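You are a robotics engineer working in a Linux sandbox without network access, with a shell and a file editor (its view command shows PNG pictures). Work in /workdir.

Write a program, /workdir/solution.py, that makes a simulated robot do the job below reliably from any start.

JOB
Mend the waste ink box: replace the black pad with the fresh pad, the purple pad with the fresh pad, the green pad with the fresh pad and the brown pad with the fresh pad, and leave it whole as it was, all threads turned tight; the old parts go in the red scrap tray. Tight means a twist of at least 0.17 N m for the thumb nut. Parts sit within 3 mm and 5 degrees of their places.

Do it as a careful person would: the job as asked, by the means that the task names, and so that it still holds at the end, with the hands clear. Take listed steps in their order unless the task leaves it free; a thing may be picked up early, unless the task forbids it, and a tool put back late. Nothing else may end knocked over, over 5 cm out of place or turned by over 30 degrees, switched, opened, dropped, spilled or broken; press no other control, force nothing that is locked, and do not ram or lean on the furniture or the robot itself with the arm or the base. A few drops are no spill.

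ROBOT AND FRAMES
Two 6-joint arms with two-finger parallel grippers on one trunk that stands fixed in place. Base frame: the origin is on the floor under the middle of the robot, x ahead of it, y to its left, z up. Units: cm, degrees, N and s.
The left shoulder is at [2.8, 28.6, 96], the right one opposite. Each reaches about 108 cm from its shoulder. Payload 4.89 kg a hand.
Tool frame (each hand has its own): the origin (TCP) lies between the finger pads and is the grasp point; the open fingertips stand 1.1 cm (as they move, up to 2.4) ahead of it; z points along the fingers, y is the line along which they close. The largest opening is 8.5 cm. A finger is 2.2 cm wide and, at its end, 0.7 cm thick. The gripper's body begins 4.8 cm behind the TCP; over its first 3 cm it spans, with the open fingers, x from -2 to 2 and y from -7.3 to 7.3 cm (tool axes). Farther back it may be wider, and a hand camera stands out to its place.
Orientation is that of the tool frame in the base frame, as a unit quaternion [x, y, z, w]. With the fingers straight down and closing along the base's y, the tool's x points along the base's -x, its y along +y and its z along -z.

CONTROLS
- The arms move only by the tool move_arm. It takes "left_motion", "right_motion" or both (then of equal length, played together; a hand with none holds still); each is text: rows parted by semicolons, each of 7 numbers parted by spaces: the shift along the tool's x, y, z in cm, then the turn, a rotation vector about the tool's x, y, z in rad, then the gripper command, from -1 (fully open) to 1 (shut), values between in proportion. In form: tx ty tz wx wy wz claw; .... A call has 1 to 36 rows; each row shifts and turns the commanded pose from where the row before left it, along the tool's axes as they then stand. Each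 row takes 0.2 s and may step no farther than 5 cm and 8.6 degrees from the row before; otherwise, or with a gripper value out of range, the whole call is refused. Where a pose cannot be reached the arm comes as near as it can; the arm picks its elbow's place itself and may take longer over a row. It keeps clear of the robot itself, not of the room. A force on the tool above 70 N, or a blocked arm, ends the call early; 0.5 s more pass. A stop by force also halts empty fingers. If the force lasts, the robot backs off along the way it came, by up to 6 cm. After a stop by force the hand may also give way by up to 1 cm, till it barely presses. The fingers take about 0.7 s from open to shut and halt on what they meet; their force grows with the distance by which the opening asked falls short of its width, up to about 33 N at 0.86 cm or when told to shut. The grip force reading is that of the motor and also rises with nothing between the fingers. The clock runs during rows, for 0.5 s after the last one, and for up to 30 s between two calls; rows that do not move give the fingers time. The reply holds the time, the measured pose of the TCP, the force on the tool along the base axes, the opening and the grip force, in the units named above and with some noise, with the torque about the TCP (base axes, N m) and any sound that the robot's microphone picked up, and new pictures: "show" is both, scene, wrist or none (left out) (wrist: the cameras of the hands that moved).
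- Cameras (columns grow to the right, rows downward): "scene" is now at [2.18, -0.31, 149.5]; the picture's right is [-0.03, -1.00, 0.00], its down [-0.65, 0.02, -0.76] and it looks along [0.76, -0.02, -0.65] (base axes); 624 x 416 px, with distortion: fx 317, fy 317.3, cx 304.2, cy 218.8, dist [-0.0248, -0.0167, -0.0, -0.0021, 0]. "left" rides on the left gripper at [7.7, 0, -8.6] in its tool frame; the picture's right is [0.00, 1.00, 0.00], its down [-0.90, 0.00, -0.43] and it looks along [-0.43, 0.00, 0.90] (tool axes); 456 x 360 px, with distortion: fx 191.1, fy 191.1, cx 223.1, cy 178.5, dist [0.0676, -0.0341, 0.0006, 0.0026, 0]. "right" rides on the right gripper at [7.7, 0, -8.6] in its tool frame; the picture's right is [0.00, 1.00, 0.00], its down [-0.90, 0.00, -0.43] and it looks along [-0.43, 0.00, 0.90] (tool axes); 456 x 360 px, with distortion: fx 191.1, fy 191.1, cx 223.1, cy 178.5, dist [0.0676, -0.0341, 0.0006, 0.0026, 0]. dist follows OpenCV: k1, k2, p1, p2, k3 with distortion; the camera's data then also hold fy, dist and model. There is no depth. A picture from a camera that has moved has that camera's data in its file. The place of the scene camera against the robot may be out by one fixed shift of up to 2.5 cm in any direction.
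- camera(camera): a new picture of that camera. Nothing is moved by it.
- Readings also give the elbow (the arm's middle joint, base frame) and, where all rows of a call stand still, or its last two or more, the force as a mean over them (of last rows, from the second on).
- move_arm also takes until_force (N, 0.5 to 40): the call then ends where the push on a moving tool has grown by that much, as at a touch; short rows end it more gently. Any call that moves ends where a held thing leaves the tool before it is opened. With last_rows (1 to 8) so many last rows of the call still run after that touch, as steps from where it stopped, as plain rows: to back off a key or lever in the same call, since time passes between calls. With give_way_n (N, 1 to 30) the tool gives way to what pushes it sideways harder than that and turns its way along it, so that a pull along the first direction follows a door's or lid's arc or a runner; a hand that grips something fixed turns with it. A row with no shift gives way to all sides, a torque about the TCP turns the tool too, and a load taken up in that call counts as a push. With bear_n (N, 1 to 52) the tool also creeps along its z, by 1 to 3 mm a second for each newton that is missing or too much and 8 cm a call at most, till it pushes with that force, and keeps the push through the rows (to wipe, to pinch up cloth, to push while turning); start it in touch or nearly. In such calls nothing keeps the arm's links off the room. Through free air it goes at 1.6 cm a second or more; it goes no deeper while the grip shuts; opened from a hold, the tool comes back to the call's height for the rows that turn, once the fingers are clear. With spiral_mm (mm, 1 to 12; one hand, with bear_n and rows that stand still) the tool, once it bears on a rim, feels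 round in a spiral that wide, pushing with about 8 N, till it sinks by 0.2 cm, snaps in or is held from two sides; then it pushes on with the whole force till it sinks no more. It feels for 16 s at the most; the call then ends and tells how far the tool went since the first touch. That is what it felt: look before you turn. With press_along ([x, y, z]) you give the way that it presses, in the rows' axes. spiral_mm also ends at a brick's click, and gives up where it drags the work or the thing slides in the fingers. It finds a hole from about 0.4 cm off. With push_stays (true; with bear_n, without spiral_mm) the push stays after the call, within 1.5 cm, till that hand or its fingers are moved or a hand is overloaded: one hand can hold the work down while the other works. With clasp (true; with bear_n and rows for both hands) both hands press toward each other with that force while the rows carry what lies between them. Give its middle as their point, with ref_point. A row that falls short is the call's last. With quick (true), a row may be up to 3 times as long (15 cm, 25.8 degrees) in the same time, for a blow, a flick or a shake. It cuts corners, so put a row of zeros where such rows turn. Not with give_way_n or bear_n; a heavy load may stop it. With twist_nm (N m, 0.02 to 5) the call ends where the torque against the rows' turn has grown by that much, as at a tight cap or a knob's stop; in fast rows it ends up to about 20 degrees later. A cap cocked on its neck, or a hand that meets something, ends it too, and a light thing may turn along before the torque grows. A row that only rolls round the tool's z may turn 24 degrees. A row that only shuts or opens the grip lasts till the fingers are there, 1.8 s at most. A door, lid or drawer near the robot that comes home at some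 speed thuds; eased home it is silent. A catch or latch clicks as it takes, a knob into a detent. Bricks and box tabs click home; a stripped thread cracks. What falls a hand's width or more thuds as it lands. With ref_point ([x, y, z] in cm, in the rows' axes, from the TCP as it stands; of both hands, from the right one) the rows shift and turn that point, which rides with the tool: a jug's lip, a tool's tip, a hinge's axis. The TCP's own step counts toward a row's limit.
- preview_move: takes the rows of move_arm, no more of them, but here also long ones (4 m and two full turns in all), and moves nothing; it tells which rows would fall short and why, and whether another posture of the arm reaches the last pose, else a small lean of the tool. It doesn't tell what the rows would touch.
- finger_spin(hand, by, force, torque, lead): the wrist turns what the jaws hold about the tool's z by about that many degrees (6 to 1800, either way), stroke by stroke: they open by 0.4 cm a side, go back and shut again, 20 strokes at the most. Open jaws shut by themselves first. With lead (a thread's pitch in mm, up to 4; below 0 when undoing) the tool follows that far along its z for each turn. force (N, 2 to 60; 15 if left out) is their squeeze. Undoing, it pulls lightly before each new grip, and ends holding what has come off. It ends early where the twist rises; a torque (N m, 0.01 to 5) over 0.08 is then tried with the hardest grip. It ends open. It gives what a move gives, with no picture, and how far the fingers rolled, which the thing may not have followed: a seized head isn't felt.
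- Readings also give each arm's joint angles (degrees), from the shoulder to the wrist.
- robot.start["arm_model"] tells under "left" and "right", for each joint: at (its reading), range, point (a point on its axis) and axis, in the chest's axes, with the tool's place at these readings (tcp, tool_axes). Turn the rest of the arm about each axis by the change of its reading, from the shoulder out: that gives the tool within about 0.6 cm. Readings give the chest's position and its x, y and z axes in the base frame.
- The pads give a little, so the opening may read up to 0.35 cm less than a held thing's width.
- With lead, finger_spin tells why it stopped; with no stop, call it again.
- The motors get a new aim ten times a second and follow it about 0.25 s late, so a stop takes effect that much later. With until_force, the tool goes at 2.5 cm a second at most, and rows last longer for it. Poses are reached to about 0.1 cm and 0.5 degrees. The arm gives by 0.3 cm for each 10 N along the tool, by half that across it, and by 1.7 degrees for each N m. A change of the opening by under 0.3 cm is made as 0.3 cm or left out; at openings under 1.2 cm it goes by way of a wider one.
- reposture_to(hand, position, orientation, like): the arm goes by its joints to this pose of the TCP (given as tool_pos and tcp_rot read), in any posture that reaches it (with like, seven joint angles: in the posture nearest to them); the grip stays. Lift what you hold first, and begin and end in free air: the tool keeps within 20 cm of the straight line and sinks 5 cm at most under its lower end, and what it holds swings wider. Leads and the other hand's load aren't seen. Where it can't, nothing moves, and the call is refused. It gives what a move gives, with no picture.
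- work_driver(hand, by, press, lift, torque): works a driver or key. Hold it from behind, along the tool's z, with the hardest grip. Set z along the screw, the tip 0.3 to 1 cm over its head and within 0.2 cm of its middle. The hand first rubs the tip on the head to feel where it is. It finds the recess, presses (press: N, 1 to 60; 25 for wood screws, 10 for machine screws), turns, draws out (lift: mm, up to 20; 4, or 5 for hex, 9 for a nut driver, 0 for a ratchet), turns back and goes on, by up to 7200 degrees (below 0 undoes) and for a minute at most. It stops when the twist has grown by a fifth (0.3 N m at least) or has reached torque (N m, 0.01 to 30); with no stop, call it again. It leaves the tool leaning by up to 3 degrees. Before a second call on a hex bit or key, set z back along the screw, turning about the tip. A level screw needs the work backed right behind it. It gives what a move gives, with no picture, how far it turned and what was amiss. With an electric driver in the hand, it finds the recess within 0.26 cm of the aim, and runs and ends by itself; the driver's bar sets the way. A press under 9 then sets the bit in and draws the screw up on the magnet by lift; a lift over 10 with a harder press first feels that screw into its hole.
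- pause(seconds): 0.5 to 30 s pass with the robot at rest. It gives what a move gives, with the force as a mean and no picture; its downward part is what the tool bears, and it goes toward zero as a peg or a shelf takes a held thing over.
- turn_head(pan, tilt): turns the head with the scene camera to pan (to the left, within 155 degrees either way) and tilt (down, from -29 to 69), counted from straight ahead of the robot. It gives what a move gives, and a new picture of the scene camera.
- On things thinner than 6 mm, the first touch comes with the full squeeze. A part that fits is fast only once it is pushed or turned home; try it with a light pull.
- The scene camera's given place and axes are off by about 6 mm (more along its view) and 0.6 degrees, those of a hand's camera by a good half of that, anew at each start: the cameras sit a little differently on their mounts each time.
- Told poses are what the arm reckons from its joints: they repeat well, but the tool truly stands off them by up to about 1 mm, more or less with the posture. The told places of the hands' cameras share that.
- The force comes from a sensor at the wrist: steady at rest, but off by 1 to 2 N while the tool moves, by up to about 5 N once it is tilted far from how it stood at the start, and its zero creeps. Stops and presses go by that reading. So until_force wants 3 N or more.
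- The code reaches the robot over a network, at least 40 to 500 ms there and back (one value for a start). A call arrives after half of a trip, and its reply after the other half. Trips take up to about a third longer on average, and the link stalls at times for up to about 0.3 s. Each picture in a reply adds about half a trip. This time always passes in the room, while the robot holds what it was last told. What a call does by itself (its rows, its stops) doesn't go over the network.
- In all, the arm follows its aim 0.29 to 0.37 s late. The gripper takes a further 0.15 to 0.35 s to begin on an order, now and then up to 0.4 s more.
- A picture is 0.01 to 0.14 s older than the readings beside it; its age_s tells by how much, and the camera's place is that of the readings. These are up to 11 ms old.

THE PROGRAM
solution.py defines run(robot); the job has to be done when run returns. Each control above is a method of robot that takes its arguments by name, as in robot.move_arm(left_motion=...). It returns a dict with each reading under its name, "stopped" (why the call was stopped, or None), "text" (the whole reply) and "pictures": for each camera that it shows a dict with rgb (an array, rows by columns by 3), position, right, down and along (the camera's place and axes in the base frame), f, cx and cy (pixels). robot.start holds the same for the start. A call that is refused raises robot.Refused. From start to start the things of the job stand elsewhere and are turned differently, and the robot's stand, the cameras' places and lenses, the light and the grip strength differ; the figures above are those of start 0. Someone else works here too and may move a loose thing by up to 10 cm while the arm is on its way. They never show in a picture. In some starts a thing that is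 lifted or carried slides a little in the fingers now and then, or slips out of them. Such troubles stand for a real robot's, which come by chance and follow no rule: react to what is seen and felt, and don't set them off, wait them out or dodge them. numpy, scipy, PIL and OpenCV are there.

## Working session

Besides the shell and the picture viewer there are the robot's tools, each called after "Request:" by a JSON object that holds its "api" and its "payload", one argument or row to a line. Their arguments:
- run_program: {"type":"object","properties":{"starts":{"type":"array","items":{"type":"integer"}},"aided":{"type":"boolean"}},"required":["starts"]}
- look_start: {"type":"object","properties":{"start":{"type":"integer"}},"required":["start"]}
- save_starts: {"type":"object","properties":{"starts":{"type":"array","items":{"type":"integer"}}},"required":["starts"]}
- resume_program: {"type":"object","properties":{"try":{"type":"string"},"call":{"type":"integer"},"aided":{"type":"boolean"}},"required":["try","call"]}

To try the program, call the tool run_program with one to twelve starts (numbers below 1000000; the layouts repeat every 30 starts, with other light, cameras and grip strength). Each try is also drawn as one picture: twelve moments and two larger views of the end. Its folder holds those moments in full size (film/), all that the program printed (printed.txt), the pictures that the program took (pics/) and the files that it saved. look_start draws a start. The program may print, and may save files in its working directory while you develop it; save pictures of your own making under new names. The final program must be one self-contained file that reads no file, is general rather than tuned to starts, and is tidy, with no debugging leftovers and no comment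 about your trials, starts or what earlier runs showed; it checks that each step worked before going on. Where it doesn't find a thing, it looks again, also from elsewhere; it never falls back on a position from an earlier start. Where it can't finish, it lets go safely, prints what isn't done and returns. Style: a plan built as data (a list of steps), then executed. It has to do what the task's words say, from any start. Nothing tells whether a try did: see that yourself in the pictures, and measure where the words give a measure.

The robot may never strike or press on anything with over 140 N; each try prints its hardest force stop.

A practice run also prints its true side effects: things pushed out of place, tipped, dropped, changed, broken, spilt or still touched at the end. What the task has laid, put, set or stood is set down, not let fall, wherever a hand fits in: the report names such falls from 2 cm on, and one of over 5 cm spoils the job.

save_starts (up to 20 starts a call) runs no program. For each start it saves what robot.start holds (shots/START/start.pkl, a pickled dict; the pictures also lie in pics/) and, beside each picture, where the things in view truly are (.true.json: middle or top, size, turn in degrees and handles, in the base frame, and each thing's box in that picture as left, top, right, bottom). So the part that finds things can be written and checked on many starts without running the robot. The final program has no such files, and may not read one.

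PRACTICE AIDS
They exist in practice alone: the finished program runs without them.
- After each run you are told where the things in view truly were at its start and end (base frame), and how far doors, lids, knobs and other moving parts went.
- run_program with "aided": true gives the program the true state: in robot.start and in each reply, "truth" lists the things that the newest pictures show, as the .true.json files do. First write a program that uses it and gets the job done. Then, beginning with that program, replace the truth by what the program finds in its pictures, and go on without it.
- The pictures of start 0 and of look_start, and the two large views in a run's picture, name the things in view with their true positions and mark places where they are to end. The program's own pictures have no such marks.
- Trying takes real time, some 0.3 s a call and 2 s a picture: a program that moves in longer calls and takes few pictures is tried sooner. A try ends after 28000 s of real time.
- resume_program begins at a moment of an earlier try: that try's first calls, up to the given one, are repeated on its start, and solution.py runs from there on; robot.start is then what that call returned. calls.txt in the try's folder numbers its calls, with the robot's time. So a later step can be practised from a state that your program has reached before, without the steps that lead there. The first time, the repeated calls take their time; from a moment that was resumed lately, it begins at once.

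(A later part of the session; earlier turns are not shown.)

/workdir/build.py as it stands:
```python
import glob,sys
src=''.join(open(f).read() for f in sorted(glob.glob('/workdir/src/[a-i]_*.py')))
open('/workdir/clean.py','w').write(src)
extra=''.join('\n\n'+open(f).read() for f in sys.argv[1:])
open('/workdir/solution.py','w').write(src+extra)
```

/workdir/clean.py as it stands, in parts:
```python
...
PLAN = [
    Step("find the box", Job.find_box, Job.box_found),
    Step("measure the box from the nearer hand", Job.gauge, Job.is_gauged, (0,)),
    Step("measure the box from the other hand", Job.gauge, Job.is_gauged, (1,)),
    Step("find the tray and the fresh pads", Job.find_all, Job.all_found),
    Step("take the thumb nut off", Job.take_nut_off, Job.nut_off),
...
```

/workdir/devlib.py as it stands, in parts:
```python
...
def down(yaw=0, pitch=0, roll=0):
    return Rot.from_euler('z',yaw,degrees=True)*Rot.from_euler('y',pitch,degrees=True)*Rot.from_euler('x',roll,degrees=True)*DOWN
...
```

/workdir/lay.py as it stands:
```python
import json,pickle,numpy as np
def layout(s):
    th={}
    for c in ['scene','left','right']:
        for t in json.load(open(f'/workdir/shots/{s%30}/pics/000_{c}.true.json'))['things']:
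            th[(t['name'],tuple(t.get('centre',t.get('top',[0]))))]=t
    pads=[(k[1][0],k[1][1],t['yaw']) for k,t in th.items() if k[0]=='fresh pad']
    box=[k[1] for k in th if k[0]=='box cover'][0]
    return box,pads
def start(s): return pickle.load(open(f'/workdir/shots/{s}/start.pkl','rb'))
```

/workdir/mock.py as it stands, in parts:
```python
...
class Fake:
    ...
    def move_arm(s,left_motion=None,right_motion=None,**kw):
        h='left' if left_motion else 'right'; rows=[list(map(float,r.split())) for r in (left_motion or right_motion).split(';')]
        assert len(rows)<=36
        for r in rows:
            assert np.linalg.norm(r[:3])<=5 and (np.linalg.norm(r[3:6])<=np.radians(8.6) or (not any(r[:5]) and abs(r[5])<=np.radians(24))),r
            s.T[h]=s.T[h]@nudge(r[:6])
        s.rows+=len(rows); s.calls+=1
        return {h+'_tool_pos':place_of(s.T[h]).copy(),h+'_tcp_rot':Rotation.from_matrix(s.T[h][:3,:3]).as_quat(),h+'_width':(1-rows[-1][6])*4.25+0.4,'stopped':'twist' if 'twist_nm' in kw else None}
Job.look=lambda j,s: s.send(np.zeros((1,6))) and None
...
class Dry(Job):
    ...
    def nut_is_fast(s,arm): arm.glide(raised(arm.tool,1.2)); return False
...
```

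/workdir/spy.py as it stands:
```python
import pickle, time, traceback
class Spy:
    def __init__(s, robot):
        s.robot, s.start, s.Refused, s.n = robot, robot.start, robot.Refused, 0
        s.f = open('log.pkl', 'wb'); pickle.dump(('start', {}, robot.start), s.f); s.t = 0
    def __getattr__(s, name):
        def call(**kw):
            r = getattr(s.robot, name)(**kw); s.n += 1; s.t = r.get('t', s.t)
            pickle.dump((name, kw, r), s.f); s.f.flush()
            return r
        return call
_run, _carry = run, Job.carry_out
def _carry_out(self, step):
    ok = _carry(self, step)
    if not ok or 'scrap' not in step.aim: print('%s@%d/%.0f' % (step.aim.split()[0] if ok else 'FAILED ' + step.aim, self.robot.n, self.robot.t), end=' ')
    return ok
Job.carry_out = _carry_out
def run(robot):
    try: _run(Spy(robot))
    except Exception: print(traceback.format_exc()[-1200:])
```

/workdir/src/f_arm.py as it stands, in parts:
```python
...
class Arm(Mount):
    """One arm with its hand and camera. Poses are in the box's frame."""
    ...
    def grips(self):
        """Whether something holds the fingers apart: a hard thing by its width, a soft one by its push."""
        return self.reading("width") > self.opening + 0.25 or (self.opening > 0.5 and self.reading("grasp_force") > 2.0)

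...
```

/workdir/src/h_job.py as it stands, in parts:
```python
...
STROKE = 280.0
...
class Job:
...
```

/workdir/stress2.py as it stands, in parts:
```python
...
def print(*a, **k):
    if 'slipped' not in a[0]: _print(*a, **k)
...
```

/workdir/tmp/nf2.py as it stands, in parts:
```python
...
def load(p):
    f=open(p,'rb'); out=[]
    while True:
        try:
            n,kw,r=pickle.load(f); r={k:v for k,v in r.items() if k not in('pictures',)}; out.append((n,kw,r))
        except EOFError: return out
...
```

```bash
cd /workdir && cat src/g_watch.py src/g_bench.py
```

```text
# ------------------------------------------------- keeping track of the things

# How far a pose may be off before it is refined: along x, y and z, then about them.
IN_PLACE, RESTING = (0.3, 0.3, 0.05, 0, 0, 4), (0.5, 0.5, 0.1, 0, 0, 6)
LEANING, WEDGED = (0.5, 0.5, 0.4, 7, 7, 7), (0.3, 0.15, 0.3, 2, 6, 2)


def share_seen(view, kind, pose, blocks=()):
    _, _, facing, seen = view.facing_edges(kind.coarse, pose, blocks)
    return seen.sum() / facing.sum()


def handicap(view, thing, poses):
    """How much better a picture has to match in poses that are unlikely or easily mistaken:
    against what lies beyond the board, on top of something, or where the thing has been missed before."""
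    eye, points = place_of(view.pose), carry(poses, thing.kind.corners * 0.8)
    behind = (eye + (points - eye) * eye[2] / (eye[2] - points[..., 2:]))[..., :2]
    off_board = ((behind < BOARD_LOW) | (behind > BOARD_HIGH)).any(-1).mean(-1)
    perched = poses[..., 2, 3] - thing.kind.height(poses) / 2 > 1.0
    return 0.3 * off_board + 0.15 * perched + 0.1 * sum(gap(poses, phantom) < 1.0 for phantom in thing.phantoms)


def best_sighting(bench, view, thing, within=np.inf):
    """Where a picture best shows the like of a thing, within some distance of its last place. Returns (merit, pose)."""
    kind, colour, blocks = thing.kind, thing.colour, bench.screens(thing)
    others = [other for other in bench.lying() if other is not thing]
    solids = [BOX, *[block for other in others for block in other.blocks()]]

    def near(points, distance):
        close = thing.pose is None or np.linalg.norm((points - place_of(thing.pose))[:, :2], axis=1) < distance
        return points[view.in_range(points) & close]

    def tried(poses, doubt, solids, penalty=0.0):
        seen = sightings(view, kind, colour, poses, doubt, blocks, handicap=lambda poses: handicap(view, thing, poses))
        if kind is NUT:
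            seen += [judge(view, kind, colour, pose @ OVERTURNED, doubt, blocks) for _, pose in seen]
        return [(merit - handicap(view, thing, pose) - penalty, pose) for merit, pose in seen
                if share_seen(view, kind, pose) > 0.7 and room(carry(pose, kind.skin * 0.6)[None], solids)[0] > -0.3]

    yaws = np.arange(0, 180, min(9.0, 60 / kind.size.max()))
    flat = resting_poses(view, kind, colour, near(bench.surface(0.3, thing), within), kind.rests, yaws, blocks)
    found = [(0.0, None)] + tried(flat, RESTING, solids)
    if thing.pose is not None:
        for seat in kind.seats:
            if len(near(place_of(seat)[None], within)) and not any(other.sits(seat) for other in others):
                found += [judge(view, kind, colour, seat, IN_PLACE, blocks)]
                found += tried(wedged_in(seat), WEDGED, solids[1:], 0.05) if kind is PAD else []
        if (thing.lost or thing.sought) and max(merit for merit, _ in found) < CERTAIN:
            floor = near(np.unique(np.vstack([board_points(0.5), bench.surface(0.5, thing)]), axis=0), 7.0)
            leaning = resting_poses(view, kind, colour, floor, kind.leans, np.arange(0, 360, 15.0), blocks)
            found += tried(leaning, LEANING, solids, 0.08)
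    return max(found, key=lambda sighting: sighting[0])


def likeliest_spot(bench, views, thing):
    """The point over the board around which the pictures agree in showing a thing's colour; None if there is none."""
    points = np.concatenate([board_points(0.7) + UP * height for height in np.arange(0.7, 7.5, 0.7)])
    seen = np.array([view.shows(points, bench.screens(thing)) & view.in_range(points) for view in views])
    shown = np.array([sample(view.tint(thing.colour)[1], view.pixels(points)) for view in views])
    votes = (shown * seen).sum(0) / (seen.sum(0) + 0.5)
    points, votes = points[votes > 0.7], votes[votes > 0.7]
    if not len(points):
        return None
    centres = points[::len(points) // 200 + 1]
    near = np.linalg.norm(centres[:, None] - points, axis=-1) < thing.kind.size.max() * 0.7
    return points[near[(near @ votes).argmax()]].mean(0)


def free_sighting(bench, views, thing, spot):
    """How a thing lies near a spot, at whatever height and slant, from several pictures.

    Returns (merit, pose); of the poses that look the same, the one whose x lies most level."""
    kind, colour, dice = thing.kind, thing.colour, np.random.default_rng(0)
    blocks = [block for block in bench.screens(thing) if block.distance(spot) < kind.size.max() and block.high[2] > 1.0]
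    best = shift(*spot)[None]
    for spread in np.geomspace(1.0, 0.03, 10):
        poses = np.repeat(best, 2400 // len(best), 0)
        poses[:, :3, 3] += dice.normal(0, spread * (0.6 + kind.size.max() / 10), (len(poses), 3))
        turns = Rotation.from_rotvec(dice.normal(0, spread ** 1.3 * 1.5, (len(poses), 3)))
        poses[:, :3, :3] = poses[:, :3, :3] @ turns.as_matrix()
        poses = np.concatenate([best, poses[poses[:, 2, 3] > kind.height(poses) / 2 - 0.6]])
        scores = sum(match(kind.coarse, colour, poses, blocks)
                     for view in views for match in (view.colour_match, view.outline_match))
        best = np.array(best_apart(poses, scores, 12, 0.8))
    found = []
    for pose in np.concatenate([best[:4], best[:4] @ OVERTURNED]):
        pose = settle(views, kind.fine, pose, LEANING, blocks)
        found.append((np.mean([appraise(view, kind, colour, pose, blocks) for view in views]), pose))
    merit, pose = max(found, key=lambda sighting: sighting[0])
    for view in views if kind is COVER else ():
        pose = right_side_out(view, pose, blocks)
    twins = pose @ kind.twins
    return merit, twins[np.abs(twins[:, 2, 0]).argmin()]


def strayed(thing, pose):
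    """Whether a pose differs from the thing's known one by more than pictures do."""
    turned = angle_between(pose, thing.pose @ thing.kind.twins).min()
    return gap(pose, thing.pose) > 0.6 or turned > (20 if thing.kind is NUT else 8)


def recheck(bench, view, thing, exactly):
    """Checks in a picture whether a thing is still in its place."""
    kind, blocks = thing.kind, bench.screens(thing)
    merit, pose = judge(view, kind, thing.colour, thing.pose, IN_PLACE, blocks)
    if merit < GOOD:
        nearby = best_sighting(bench, view, thing, within=3.5)
        if nearby[0] > max(FOUND, merit + 0.12):
            merit, pose = nearby
    own, red = (view.colour_match(kind.fine, colour, thing.pose, blocks) for colour in (thing.colour, "red"))
    if merit > STILL_THERE:
        if exactly or strayed(thing, pose):
            thing.find(pose, merit)
    elif kind is not PAD or (red > 0.5 if bench.in_tray(thing) else own < 0.5):
        thing.lose()


def watch_tray(bench, view):
    """Checks the tray's place in a picture, and seeks it if it is lost; what lay in it has gone along."""
    tray, blocks = bench.tray, bench.screens(bench.tray)
    if not tray.lost and view.in_range(place_of(tray.pose)):
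        match, seen = tray_match(view, tray.pose, blocks)
        if (match[seen > 0.4] < 0.12).any():
            tray.lose()
    pose = tray_sighting(view, blocks) if tray.lost else None
    if pose is not None:
        before, contents = tray.pose, [pad for pad in bench.old.values() if bench.in_tray(pad)]
        tray.find(pose)
        if contents and strayed(tray, before):
            for pad in contents:
                pad.pose = tray.pose @ inverse(before) @ pad.pose


def review(bench, view, target=None):
    """Checks the target and the loose things that a picture should show, and seeks lost ones. Tells whether any has moved."""
    before = {thing: thing.pose for thing in bench.things() if thing.pose is not None}
    watch_tray(bench, view)
    for thing in bench.lying():
        shown = view.in_range(place_of(thing.pose)) and share_seen(view, thing.kind, thing.pose, bench.screens(thing)) > 0.7
        if thing is not bench.tray and not thing.stuck and (thing is target or (shown and not thing.in_box())):
            recheck(bench, view, thing, exactly=thing is target)
    missing = [thing for thing in bench.things() if (thing.lost or thing.sought) and thing is not bench.tray]
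    for thing in sorted(missing, key=lambda it: it.merit):
        merit, pose = best_sighting(bench, view, thing)
        if merit > max(FOUND, thing.merit):
            alike = [other for other in missing if other.lost and other.colour == thing.colour] if thing.lost else [thing]
            min(alike, key=lambda it: np.inf if it.pose is None else gap(it.pose, pose)).find(pose, merit)
    return any(strayed(thing, pose) for thing, pose in before.items())


def regauge(bench, view, arm):
    """Checks in a picture how the load sits in the fingers. Tells whether it has slid."""
    thing, tool, blocks = arm.load, arm.tool, bench.blocks()
    kind, doubt = thing.kind, (0.25, 0.05, 0.25, 0, 3, 0)
    if kind is PAD:
        kind = Kind(np.where(np.abs(arm.hold[1, :3]) > 0.7, arm.reading("width"), PAD.size), cuboid, 0.35)
    drop, sideways, swing = grid(np.arange(0.0, 1.7, 0.2), np.arange(-0.9, 1.0, 0.3), np.arange(-30.0, 31.0, 5.0))
    poses = raised(tool @ shift(x=sideways) @ turn(1, swing) @ arm.hold, -drop)
    before, _ = judge(view, kind, thing.colour, tool @ arm.hold, doubt, blocks, tool)
    merit, pose = sightings(view, kind, thing.colour, poses, doubt, blocks, frame=tool)[0]
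    slid = merit > max(GOOD, before + 0.25) and (gap(pose, tool @ arm.hold) > 0.8 or angle_between(pose, tool @ arm.hold) > 10)
    if slid:
        arm.hold = inverse(tool) @ pose
    return slid


# ------------------------------------------------------- planning the moves

TRAVEL_HEIGHT = 7.5                      # of the empty fingers over the board: above all that stands on it
CARRY_HEIGHT = 4.7                       # of a load's underside: just above the pads
UPPERMOST = 0.57                         # one of a thing's axes always rises at least so steeply
TILTS = [0, -7, 7, -14, 14, -21, 21, -28, 28, -35, 35, -45, 45, -55]

Goal = namedtuple("Goal", "places prices steepest tight", defaults=(56.0, False))
Move = namedtuple("Move", "price arm thing hold width opening place goal")


def grasps(thing):
    """Ways to grip a thing from above: its poses in the tool's frame, its widths with the fingers' openings, and prices."""
    ways = [grasps_along(thing, axis) for axis in range(3) if abs(thing.pose[2, axis]) > UPPERMOST]
    return [np.concatenate(part) for part in zip(*ways)]


def grasps_along(thing, up):
    kind, order = thing.kind, [(up + 1) % 3, (up + 2) % 3, up]
    level = np.eye(4)[:, order + [3]] @ (UPRIGHT if thing.pose[2, up] > 0 else OVERTURNED)
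    size = kind.size[order]
    yaw, tilt, style = grid(np.arange(0, 360, 30 if kind is NUT and up == 2 else 90), TILTS, range(len(kind.grips)))
    length, width = np.where(yaw % 180 == 0, size[:2, None], size[1::-1, None])
    yaw, tilt, style, length, width = (values[width < WIDEST - FINGER_ROOM] for values in (yaw, tilt, style, length, width))
    bite, off, spare, price = kind.grips[style].T
    if kind is NUT:                      # it is round, so the grip leans with the hand
        ahead = bite - kind.size[2] / 2 + WHEEL_MIDDLE
        middles = shift(z=WHEEL_MIDDLE * (width > kind.size[2]))
        aims = middles @ level @ tool_pose((0, 0, 0), yaw, tilt) @ shift(x=off * kind.size[0])
    else:
        ahead = (bite / 2 - FINGER_HALF * np.abs(np.sin(np.radians(tilt)))) / np.cos(np.radians(tilt))
        aims = level @ turn(2, yaw) @ shift(off * length, 0, (size[2] - bite) / 2) @ tool_pose((0, 0, 0), 0, tilt)
    tools = aims @ shift(z=ahead - fingertip(kind.gripped(width)))
    slope = np.degrees(np.arcsin(np.abs((thing.pose @ tools)[:, 2, 1])))
    spans = np.stack([width, width + spare], -1)
    fit = above_board(thing.pose @ tools, spans)
    return inverse(tools[fit]), spans[fit], (price + (tilt / 25) ** 2 + (slope / 8) ** 2)[fit]


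def above_board(tools, spans):
    """Whether the fingertips stay off the board."""
    dip = np.abs(tools[:, 2, 0]) * FINGER_HALF + np.abs(tools[:, 2, 1]) * spans[:, 1] / 2
    return tools[:, 2, 3] + tools[:, 2, 2] * fingertip(spans[:, 0]) - dip > BOARD.margin


def route(arm, goal, blocks):
    """Tool poses that lead to the goal, or to just above it if it lies low: up, then across as low as is safe."""
    points, start = arm.skin(), arm.tool
    stride, height = (3.0, CARRY_HEIGHT) if arm.load else (4.4, TRAVEL_HEIGHT)

    def lifted(poses, level):
        return raised(poses, np.maximum(level - carry(poses, points)[..., 2].min(-1), 0))

    def along(corners, level, step):
        return [lifted(line(a, b, step, 7.5), level) for a, b in zip(corners, corners[1:])]

    def swept(poses):
        """The points of the hand and its load, and of the load where it would hang after sliding in the fingers."""
        sunk = [carry(poses @ arm.hold, arm.load.kind.skin) - UP * 0.55 * arm.load.kind.grips[0, 0]] if arm.load else []
        return np.concatenate([carry(poses, points), *sunk], 1)

    for level, front in itertools.product(height + np.arange(0.0, 8.0, 0.55), (None, -6.5, -11.0)):
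        corners = [lifted(start, level), lifted(goal, level)]
        if front is not None:
            corners[1:1] = [shift(x=min(0.0, front - pose[0, 3])) @ pose for pose in corners]
        trial = np.concatenate([corners[:1], *along(corners, level, 1.2)])
        if np.isfinite(arm.strain(trial[1:], least=0.0)).all() and room(swept(trial), blocks, 1.5).min() > 0.3:
            legs = [line(start, corners[0], 1.5), *along(corners, level, stride)]
            needed = [leg for leg, before in zip(legs, [start, *corners]) if gap(before, leg[-1]) > 0.3 or len(leg) > 1]
            return np.concatenate([np.concatenate([leg, leg[-1:]]) for leg in needed or legs[-1:]])[:-1]
    raise Trouble("there is no free way for the hand")


class Bench:
    """What is known of the things, and how the arms can move them."""

    def __init__(self, arms):
        self.arms = arms
        self.nut = Thing("thumb nut", NUT, "yellow", NUT_SEAT, lost=False)
        self.cover = Thing("cover", COVER, "blue", COVER_SEAT, lost=False)
        self.tray = Thing("scrap tray", TRAY, "red")
        self.fresh = [Thing("fresh pad", PAD, "white") for _ in BAYS]
        self.old, self.bays = {}, {}     # by the old pads' colours, once the box is open
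        self.snags = []                  # places where a load met something unseen

    def things(self):
        return [self.tray, self.cover, self.nut, *self.fresh, *self.old.values()]

    def lying(self):
        return [thing for thing in self.things() if not thing.lost and not thing.held]

    def blocks(self, without=None):
        loose = [block for thing in self.lying() if thing is not without for block in thing.blocks()]
        return [BOARD, *BACKDROP, *FITTINGS, *loose]

    def screens(self, without=None):
        """All that can hide a thing from a camera, but for the fingers."""
        return self.blocks(without) + [Block(arm.tool @ arm.hold, arm.load.kind.size + 0.6) for arm in self.arms if arm.load]

    def surface(self, spacing, without=None):
        """Points where a thing could come to rest: on the board, in the tray, or on the box and the other things."""
        points = board_points(spacing)
        solids = [thing.blocks()[0] for thing in self.lying() if thing is not without]
        for block in sorted([BOX, CRADLE, *solids], key=lambda block: block.high[2]):
            points[block.distance(points * (1, 1, 0) + UP * (block.low[2] + block.high[2]) / 2) < 0, 2] = block.high[2]
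        return points

    def in_tray(self, thing):
        offset = place_of(inverse(self.tray.pose) @ thing.pose)
        return not thing.lost and not thing.held and (np.abs(offset) < TRAY.size / 2 + (-1.2, -1.2, 1.0)).all()

    def on_board(self, thing):
        return thing in self.lying() and thing.underside() < 1.0 and not thing.in_box() and not self.in_tray(thing)

    # Goals: the places where a thing may be put, each with a price.

    def free_places(self, thing, floor, yaws, rests):
        """Poses in which the thing rests on one of the floor's points with room around it, and that room."""
        level, places, rooms = floor[0, 2], [], []
        doubtful = [block for other in self.things() if other.lost and other.pose is not None for block in other.blocks()]
        blocks = [block for block in self.blocks(thing) + doubtful + self.snags if block.high[2] > level + 0.25]
        for rest in rests:
            half = np.abs(rest[:3, :3]) @ thing.kind.size / 2
            frames = (shift(*floor.T)[:, None] @ turn(2, yaws)).reshape(-1, 4, 4)
            footprint = skin((*-half[:2], 0.3), (*half[:2], 0.3), 1.4)
            space = np.concatenate([room(carry(batch, footprint), blocks) for batch in batches(frames)])
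            places.append(frames[space > 0.35] @ shift(z=half[2]) @ rest)
            rooms.append(space[space > 0.35])
        return np.concatenate(places), np.concatenate(rooms)

    def aside(self, thing):
        """Somewhere on the board, out of the way of the other things."""
        yaws = np.arange(-90, 91, 15 if thing.kind is COVER else 30)
        places, space = self.free_places(thing, board_points(1.2), yaws, [thing.lie()])
        hub, wanted = (shift(0, -11, 0), 1.0) if thing.kind is NUT else (shift(-11, -5, 0), 1.8)
        turned = angle_between(places, thing.lie())
        return cheapest(places, 0.12 * gap(places, hub) + 1.5 * ramp(space, wanted, 0.3) + turned / 240)

    def scrap(self, thing):
        """In the tray, close to its walls or to other pads so that there is room for all."""
        if self.tray.lost:
            raise Trouble("the scrap tray is no longer where it was")
        spots = np.stack(grid(np.arange(-7.0, 7.1, 0.7), np.arange(-4.9, 5.0, 0.7), [TRAY_FLOOR - TRAY.size[2] / 2]), -1)
        floor = carry(self.tray.pose, spots)
        heading = np.degrees(np.arctan2(self.tray.pose[1, 0], self.tray.pose[0, 0]))
        places, space = self.free_places(thing, floor, heading + np.arange(0, 360, 90), [thing.lie()])
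        return cheapest(places, 0.5 * np.abs(space - 0.8) + 0.05 * gap(places, shift(-6, 0, 0)))

    def stopover(self, thing, rests, toward):
        """On the board in front of the box, to be gripped anew."""
        places, space = self.free_places(thing, board_points(2.0), np.arange(0, 360, 30), rests)
        hub = shift(-10, toward[1, 3] / 2, 0)
        return cheapest(places, 0.08 * gap(places, hub) + 1.5 * ramp(space, 2.5, 0.3) + 0.7 * np.abs(places[:, 1, 0]))

    @staticmethod
    def seat(pose, steepest=23.0):
        return lambda thing: Goal(pose @ thing.kind.twins, np.zeros(len(thing.kind.twins)), steepest, tight=True)

    def stud(self, thing):
        """The cover's seat, or the start of the nut's thread. What isn't upright first goes on the board, a quarter turn on."""
        _, end_up, top_up = thing.pose[2, :3]
        if thing.kind is NUT:
            if top_up > 0.95:
                return self.seat(raised(NUT_SEAT, THREAD_START), steepest=2.0)(thing)
            return self.stopover(thing, [UPRIGHT] if top_up > -0.5 else SIDEWAYS, thing.pose)
        if top_up > 0.95:
            return self.seat(COVER_SEAT)(thing)
        # A hand can't turn the cover about its length, so it has to stand on end in between.
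        return self.stopover(thing, [UPRIGHT] if max(top_up, abs(end_up)) > UPPERMOST else SIDEWAYS[:2], thing.pose)

    # Moves: which hand takes a thing how, and puts it where.

    def crowding(self, thing, tools, spans):
        """A price for how near the hand comes to other things; infinite where it would touch."""
        prices, blocks = np.zeros(len(tools)), self.blocks(thing)
        loose = [block for block in blocks if block.margin > 0.2]
        for width, opening in np.unique(spans, axis=0):
            alike = (spans == (width, opening)).all(1)
            points = carry(tools[alike], hand_skin(opening, thing.kind.gripped(width)))
            prices[alike] = np.where(room(points, blocks, 1.0) > 0, ramp(room(points, loose, 1.5), 0.8, 0.0), np.inf)
        return prices

    def moves(self, thing, goal):
        """The moves that take a thing to its goal in one go, the better ones first."""
        places, place_prices, steepest, _ = goal(thing)
        if thing.held:
            arms = [arm for arm in self.arms if arm.load is thing]
            holds, prices = arms[0].hold[None], np.zeros(1)
            spans = thing.kind.size[np.abs(holds[0, 1, :3]).argmax()] + np.array([[0.0, FINGER_ROOM]])
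        else:
            arms = self.arms
            holds, spans, prices = grasps(thing)
            tools = thing.pose @ inverse(holds)
            prices = prices + self.crowding(thing, tools, spans)
            for miss in thing.misses:
                prices += 3.0 * (gap(tools, miss) < 2.0) * (np.abs(tools[:, :3, 1] @ miss[:3, 1]) > 0.8)
            prices = np.array([prices + reach_price(arm, tools) + 0.5 * arm.parked + (arm is not arms[0]) for arm in arms])
        prices = prices.reshape(len(arms), -1)
        steepness = np.degrees(np.arccos(np.clip(-places[:, 2, :3] @ holds[:, 2, :3].T, -1, 1)))
        who, where, how = np.nonzero(np.isfinite(prices)[:, None] & (steepness < steepest))
        ends = places[where] @ inverse(holds)[how]
        totals = prices[who, how] + place_prices[where] + (steepness[where, how] / 25) ** 2
        totals[~above_board(ends, spans[how])] = np.inf
        for index, arm in enumerate(arms):
            totals[who == index] += reach_price(arm, ends[who == index])
        order = np.argsort(totals)[:min(np.isfinite(totals).sum(), 3000)]
        for first in range(0, len(order), 150):
            batch = order[first:first + 150]
            full = totals[batch] + self.crowding(thing, ends[batch], spans[how[batch]])
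            for price, i in sorted(zip(full[np.isfinite(full)], batch[np.isfinite(full)])):
                yield Move(price, arms[who[i]], thing, holds[how[i]], *spans[how[i]], places[where[i]], goal)

    def best_move(self, thing, goal):
        return next(self.moves(thing, goal), None)

    def next_move(self, things, goal):
        """The best move that takes one of the things to the goal, or else one that makes way for it."""
        direct = [move for move in (self.best_move(thing, goal) for thing in things) if move]
        if direct:
            return min(direct, key=lambda move: move.price)
        fallback = None
        for thing in things:
            for move in self.preparations(thing, goal):
                if self.after(move, thing, goal):
                    return move
                if not fallback and gap(move.thing.pose, thing.pose) < 6 and gap(move.place, move.thing.pose) > 4:
                    fallback = move
        if not fallback:
            for thing in things:
                thing.lose()
            raise Trouble(f"no hand can move the {things[0].name}")
        return fallback

    def preparations(self, thing, goal):
        """Moves that may help a thing to its goal: itself to where it can be gripped anew, or another out of its way."""
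        for toward in goal(thing).places[:1]:
            for rests in ([UPRIGHT, OVERTURNED] if thing.kind is PAD else [UPRIGHT], [thing.lie()]):
                yield from varied(self.moves(thing, lambda it, rests=rests, toward=toward: self.stopover(it, rests, toward)), 8)
        others = [other for other in self.lying() if other not in (thing, self.tray) and not other.in_box()]
        for other in sorted(others, key=lambda it: gap(it.pose, thing.pose)):
            yield from varied(self.moves(other, self.scrap if other in self.old.values() else self.aside), 6)

    def after(self, move, thing, goal):
        """The best move of a thing to the goal once this move is made."""
        before, move.thing.pose = move.thing.pose, move.place
        onward = self.best_move(thing, goal)
        move.thing.pose = before
        return onward


def varied(moves, count):
    """The first few moves that end in different places."""
    places = []
    for move in moves:
        twins = move.place @ move.thing.kind.twins
        if not any(gap(move.place, other) < 3 and angle_between(twins, other).min() < 20 for other in places):
            places.append(move.place)
            yield move
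            if len(places) == count:
                return


def cheapest(places, prices, count=900):
    order = np.argsort(prices)[:count]
    return Goal(places[order], prices[order])


def reach_price(arm, tools):
    """The strain of an arm at these poses and on the way down to them."""
    return np.maximum(arm.strain(tools), arm.strain(raised(tools, 6.0)))
```

```bash
cd /workdir && sed -i "s/'stopped':'twist' if 'twist_nm' in kw else None}/'stopped':'twist' if 'twist_nm' in kw else None,h+'_wrist_force':[0,0,0],h+'_mean force':[0,0,0]}/" mock.py && export OMP_NUM_THREADS=1 OPENBLAS_NUM_THREADS=1 && python3 mock.py "range(0,3)" && cat > stress3.py <<'E'
# practice only: tries the nut's pull test while it is still threaded
_on, _fast, _swing, _weigh = Job.nut_on_stud, Job.nut_is_fast, Arm.swing, Arm.weigh
S3 = {'first': True, 'job': None, 'n': 0}
def on(self):
    S3['job'] = self
    if S3['first']:
        S3['first'] = False
        return False
    return _on(self)
def weigh(self):
    w = _weigh(self); print('w%.1f' % w, end=' '); return w
def fast(self, arm):
    r = _fast(self, arm); print('fast' if r else 'free', end=' '); return r
def swing(self, degrees, *a, **k):
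    r = _swing(self, degrees, *a, **k)
    if degrees == STROKE and S3['n'] < 6 and self.grips():
        S3['n'] += 1
        global TOUCH
        TOUCH = 3.5 if S3['n'] % 2 else 20.0
        S3['job'].nut_is_fast(self)
        TOUCH = 3.5
    return r
Job.nut_on_stud, Job.nut_is_fast, Arm.swing, Arm.weigh = on, fast, swing, weigh
PLAN[5:-1] = []
E
python3 build.py stress3.py spy.py
```

```text
0 [87 -3] 7s cpu 421s sim R:yel(-7,-9)0 L:blu(2,17)7 R:bla(-10,-20)14 R:whi(0,5)14 R:pur(-3,-17)7 R:whi(0,2)7 R:gre(2,-20)0 R:whi(0,-2)21 R:bro(-6,-24)0 L:whi(0,-5)21 L:blu(0,0)14 R:yel(0,0)0
1 [ 82 -13] 6s cpu 396s sim R:yel(-7,-9)0 R:blu(0,22)7 R:bla(-10,-20)0 R:whi(0,5)0 R:pur(-6,-20)0 R:whi(0,2)7 R:gre(-3,-20)0 R:whi(0,-2)0 R:bro(1,-20)0 R:whi(0,-5)7 R:blu(0,0)7 R:yel(0,0)0
2 [87  2] 6s cpu 459s sim L:yel(-7,-9)0 L:blu(-6,15)7 L:bla(-10,-20)14 L:whi(0,5)0 L:pur(-6,-20)14 L:whi(0,2)7 R:gre(3,-20)7 L:whi(0,-2)7 R:bro(-1,-20)7 L*whi(-10,-2)0 L:whi(0,-5)14 L:blu(0,0)7 L:yel(0,0)0
```

Request:
{"api": "run_program", "payload": {
  "starts": [101,71,42,13],
  "aided": true
}}

```text
start 101: the program ran to its end; ended at 296 s after 111 calls; force stops 0; side effects: none; picture: runs/030_start101/film.png
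truly, at the start (base frame, cm): fresh pad middle [70.4, -5.8, 76.5], turned -61.0 degrees; fresh pad middle [77.3, 20.9, 76.5], turned 16.0 degrees; fresh pad middle [68.5, 20.5, 76.5], turned -151.0 degrees; fresh pad middle [86.4, 23.2, 76.5], turned -87.0 degrees; box cover middle [81.7, -3.0, 78.2], turned -90.0 degrees; thumb nut middle [81.7, -3.0, 80.0], turned -90.0 degrees; red scrap tray top [78.2, -24.0, 75.0], turned -90.0 degrees; scrap tray middle [78.2, -24.0, 76.0], turned -90.0 degrees; grey job board middle [78.2, -3.0, 74.7], turned -90.0 degrees; waste ink box middle [81.7, -3.0, 77.6], turned -90.0 degrees
truly, at the end (base frame, cm): fresh pad middle [70.4, -5.8, 76.5], turned -61.0 degrees; fresh pad middle [77.3, 20.9, 76.5], turned 16.0 degrees; fresh pad middle [68.5, 20.5, 76.5], turned -151.0 degrees; fresh pad middle [86.4, 23.2, 76.5], turned -87.0 degrees; box cover middle [81.8, -3.0, 78.2], turned -90.0 degrees; thumb nut middle [74.6, -11.8, 75.3], turned -167.0 degrees; red scrap tray top [78.2, -24.0, 75.0], turned -90.0 degrees; scrap tray middle [78.2, -24.0, 76.0], turned -90.0 degrees
truly, parts that move: start key slides from 0 (shut) to 1 (open) mm: -0 at the start, -0 to -0 on the way, -0 at the end; feed key slides from 0 (shut) to 1 (open) mm: -0 at the start, -0 to -0 on the way, -0 at the end; stop key slides from 0 (shut) to 1 (open) mm: -0 at the start, -0 to -0 on the way, -0 at the end; control panel turns from 0 (shut) to 72 (open) degrees: 57 at the start, 57 to 57 on the way, 57 at the end; output tray slides from 0 (shut) to 160 (open) mm: 160 at the start, 160 to 160 on the way, 160 at the end; ink key slides from 0 (shut) to 1 (open) mm: -0 at the start, -0 to -0 on the way, -0 at the end; menu key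 slides from 0 (shut) to 1 (open) mm: -0 at the start, -0 to -0 on the way, -0 at the end; back key slides from 0 (shut) to 1 (open) mm: -0 at the start, -0 to -0 on the way, -0 at the end
find@5/11 measure@18/43 measure@27/66 find@33/110 fast While trying to take the thumb nut off: the nut is still on its thread
fast w6.1 fast fast w4.9 fast fast w5.6 fast w1.4 free take@110/292 take@111/296 The box is mended.

start 71: the program ran to its end; ended at 245 s after 109 calls; force stops 0; side effects: none; picture: runs/030_start71/film.png
truly, at the start (base frame, cm): fresh pad middle [70.4, -5.8, 76.5], turned -61.0 degrees; fresh pad middle [77.3, 20.9, 76.5], turned 16.0 degrees; fresh pad middle [68.5, 20.5, 76.5], turned -151.0 degrees; fresh pad middle [86.4, 23.2, 76.5], turned -87.0 degrees; box cover middle [81.7, -3.0, 78.2], turned -90.0 degrees; thumb nut middle [81.7, -3.0, 80.0], turned -90.0 degrees; red scrap tray top [78.2, -24.0, 75.0], turned -90.0 degrees; scrap tray middle [78.2, -24.0, 76.0], turned -90.0 degrees; waste ink beaker middle [97.0, -46.5, 77.8], turned -90.0 degrees; funnel middle [97.5, -26.5, 76.9], turned -70.0 degrees; grey job board middle [78.2, -3.0, 74.7], turned -90.0 degrees
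truly, at the end (base frame, cm): fresh pad middle [70.4, -5.8, 76.5], turned -61.0 degrees; fresh pad middle [77.3, 20.9, 76.5], turned 16.0 degrees; fresh pad middle [68.5, 20.5, 76.5], turned -151.0 degrees; fresh pad middle [86.4, 23.2, 76.5], turned -87.0 degrees; box cover middle [81.7, -3.0, 78.2], turned -90.0 degrees; thumb nut middle [81.8, -14.2, 75.3], turned -78.0 degrees; red scrap tray top [78.2, -24.0, 75.0], turned -90.0 degrees; scrap tray middle [78.2, -24.0, 76.0], turned -90.0 degrees
truly, parts that move: mouse button slides from 0 (shut) to 1 (open) mm: -0 at the start, -0 to -0 on the way, -0 at the end; control panel turns from 0 (shut) to 72 (open) degrees: 57 at the start, 57 to 57 on the way, 57 at the end
find@5/10 measure@18/34 measure@27/57 find@31/88 fast While trying to take the thumb nut off: the nut is still on its thread
fast w4.4 fast fast w5.6 fast fast w4.9 fast w0.6 free take@108/241 take@109/245 The box is mended.

start 42: the program ran to its end; ended at 251 s after 109 calls; force stops 0; side effects: none; picture: runs/030_start42/film.png
truly, at the start (base frame, cm): fresh pad middle [68.8, 18.8, 76.5], turned 98.0 degrees; fresh pad middle [80.4, 26.0, 76.5], turned -163.0 degrees; fresh pad middle [76.4, 34.1, 76.5], turned 18.0 degrees; fresh pad middle [67.1, 28.2, 76.5], turned 87.0 degrees; box cover middle [76.7, 7.0, 78.2], turned -90.0 degrees; thumb nut middle [76.7, 7.0, 80.0], turned -90.0 degrees; red scrap tray top [73.2, -14.0, 75.0], turned -90.0 degrees; scrap tray middle [73.2, -14.0, 76.0], turned -90.0 degrees; grey job board middle [73.2, 7.0, 74.7], turned -90.0 degrees; waste ink box middle [76.7, 7.0, 77.6], turned -90.0 degrees; waste ink box leaflet middle [91.5, 7.8, 87.2], turned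 -90.0 degrees; stop key middle [106.3, 35.0, 85.8], slid to -0.0 (shut 0.0, open 0.1)
truly, at the end (base frame, cm): fresh pad middle [68.8, 18.8, 76.5], turned 98.0 degrees; fresh pad middle [80.4, 26.0, 76.5], turned -163.0 degrees; fresh pad middle [76.4, 34.1, 76.5], turned 18.0 degrees; fresh pad middle [67.1, 28.2, 76.5], turned 87.0 degrees; box cover middle [76.7, 7.0, 78.2], turned -90.0 degrees; thumb nut middle [69.6, -1.9, 75.3], turned -135.0 degrees; red scrap tray top [73.2, -14.0, 75.0], turned -90.0 degrees
truly, parts that move: stop key slides from 0 (shut) to 1 (open) mm: -0 at the start, -0 to -0 on the way, -0 at the end
find@5/10 measure@18/36 measure@27/58 find@31/92 fast While trying to take the thumb nut off: the nut is still on its thread
fast w5.2 fast fast w5.7 fast fast w5.0 fast w0.6 free take@108/247 take@109/251 The box is mended.

start 13: the program ran to its end; ended at 268 s after 109 calls; force stops 0; side effects: none; picture: runs/030_start13/film.png
truly, at the start (base frame, cm): fresh pad middle [82.2, 7.9, 76.5], turned -162.0 degrees; fresh pad middle [87.4, 15.8, 76.5], turned 86.0 degrees; fresh pad middle [72.8, 17.1, 76.5], turned -8.0 degrees; fresh pad middle [79.3, -5.0, 76.5], turned -1.0 degrees; box cover middle [86.7, -8.0, 78.2], turned -90.0 degrees; thumb nut middle [86.7, -8.0, 80.0], turned -90.0 degrees; red scrap tray top [83.2, -29.0, 75.0], turned -90.0 degrees; scrap tray middle [83.2, -29.0, 76.0], turned -90.0 degrees
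truly, at the end (base frame, cm): fresh pad middle [82.2, 7.9, 76.5], turned -162.0 degrees; fresh pad middle [87.4, 15.8, 76.5], turned 86.0 degrees; fresh pad middle [72.8, 17.1, 76.5], turned -8.0 degrees; fresh pad middle [79.3, -5.0, 76.5], turned -1.0 degrees; box cover middle [86.6, -8.0, 78.2], turned -90.0 degrees; thumb nut middle [86.7, -19.3, 75.3], turned -78.0 degrees; red scrap tray top [83.2, -29.0, 75.0], turned -90.0 degrees
truly, parts that move: control panel turns from 0 (shut) to 72 (open) degrees: 57 at the start, 57 to 57 on the way, 57 at the end
find@5/9 measure@18/37 measure@27/62 find@31/97 fast While trying to take the thumb nut off: the nut is still on its thread
fast w5.0 fast fast w5.4 fast fast w5.2 fast w0.7 free take@108/263 take@109/268 The box is mended.
```

```bash
cd /workdir && cat > tmp/nf4.py <<'E'
import pickle,numpy as np,collections
A=pickle.load(open('tmp/all_logs.pkl','rb'))
P=lambda n,x:print(n,len(x),np.percentile(x,[0,2,50,98,100]).round(3))
peak=[];fin=[];steps=[];down=[];stopT=[];free=[];undo=[];zero=[];gf=[];gfopen=[];wd=[];lat=[];fmax=[]
for p,L in A.items():
    n=0;T=[]
    for i,(name,kw,r) in enumerate(L):
        if name!='move_arm': continue
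        s='left' if 'left_motion' in kw else 'right'
        rows=[list(map(float,x.split())) for x in kw[s+'_motion'].split(';')]
        op=(1-rows[-1][6])*4.25; w=r[s+'_width']; g=r[s+'_grasp_force']
        fmax.append(np.linalg.norm(r[s+'_wrist_force']))
        if 'twist_nm' in kw:
            n+=1
            (stopT if r['stopped'] else free).append(r[s+'_torque'][2])
        if len(rows)==1 and abs(rows[0][5]-np.radians(3))<1e-4:
            T.append(r[s+'_torque'][2]); last=i
        if g>2 and 0.5<op: gf.append(g); wd.append(w-op)
        elif op>0.5: gfopen.append(g)
    if T:
        peak.append(max(T)); steps.append(len(T)); down.append(n); zero.append(L[last+1][2][s+'_torque'][2] if s+'_torque' in L[last+1][2] else 0)
P('peak',peak);P('steps',steps);P('down strokes',down);P('Tz at stop',stopT);P('Tz running',free);P('zero',zero);P('gf',gf);P('gf empty',gfopen);P('w-op',wd);P('F',fmax)
E
python3 tmp/nf4.py
```

```text
peak 32 [0.29  0.29  0.31  0.381 0.4  ]
steps 32 [ 3.    4.24 11.   15.76 17.  ]
down strokes 32 [8. 8. 8. 8. 8.]
Tz at stop 32 [-0.16  -0.141 -0.07   0.018  0.03 ]
Tz running 224 [-0.04  -0.02   0.02   0.065  0.08 ]
zero 32 [-0.06 -0.06  0.    0.03  0.03]
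gf 6271 [ 2.9 16.9 22.8 43.9 45.6]
gf empty 11765 [0.  0.  0.1 0.2 1. ]
w-op 6271 [-0.12  0.36  0.55  1.61  1.65]
F 18385 [ 0.     0.224  0.877  3.942 16.224]
```

```bash
cd /workdir && python3 build.py && cp solution.py cand_031.py && awk 'length>130' solution.py | wc -l && tail -15 solution.py
```

```text
0
    Step("put the cover on", Job.put_cover_on, Job.cover_on),
    Step("screw the thumb nut on tight", Job.screw_nut_on, Job.nut_tight),
    Step("see that the old pads lie in the tray", Job.inspect_tray, Job.tray_inspected),
    Step("take the hands clear", Job.clear_hands, Job.hands_clear),
]


def run(robot):
    job = Job(robot)
    for index, step in enumerate(PLAN):
        if not job.carry_out(step):
            job.give_up()
            print("Not done: " + "; ".join(step.aim for step in PLAN[index:-1]) + ".")
            return
    print("The box is mended.")
```

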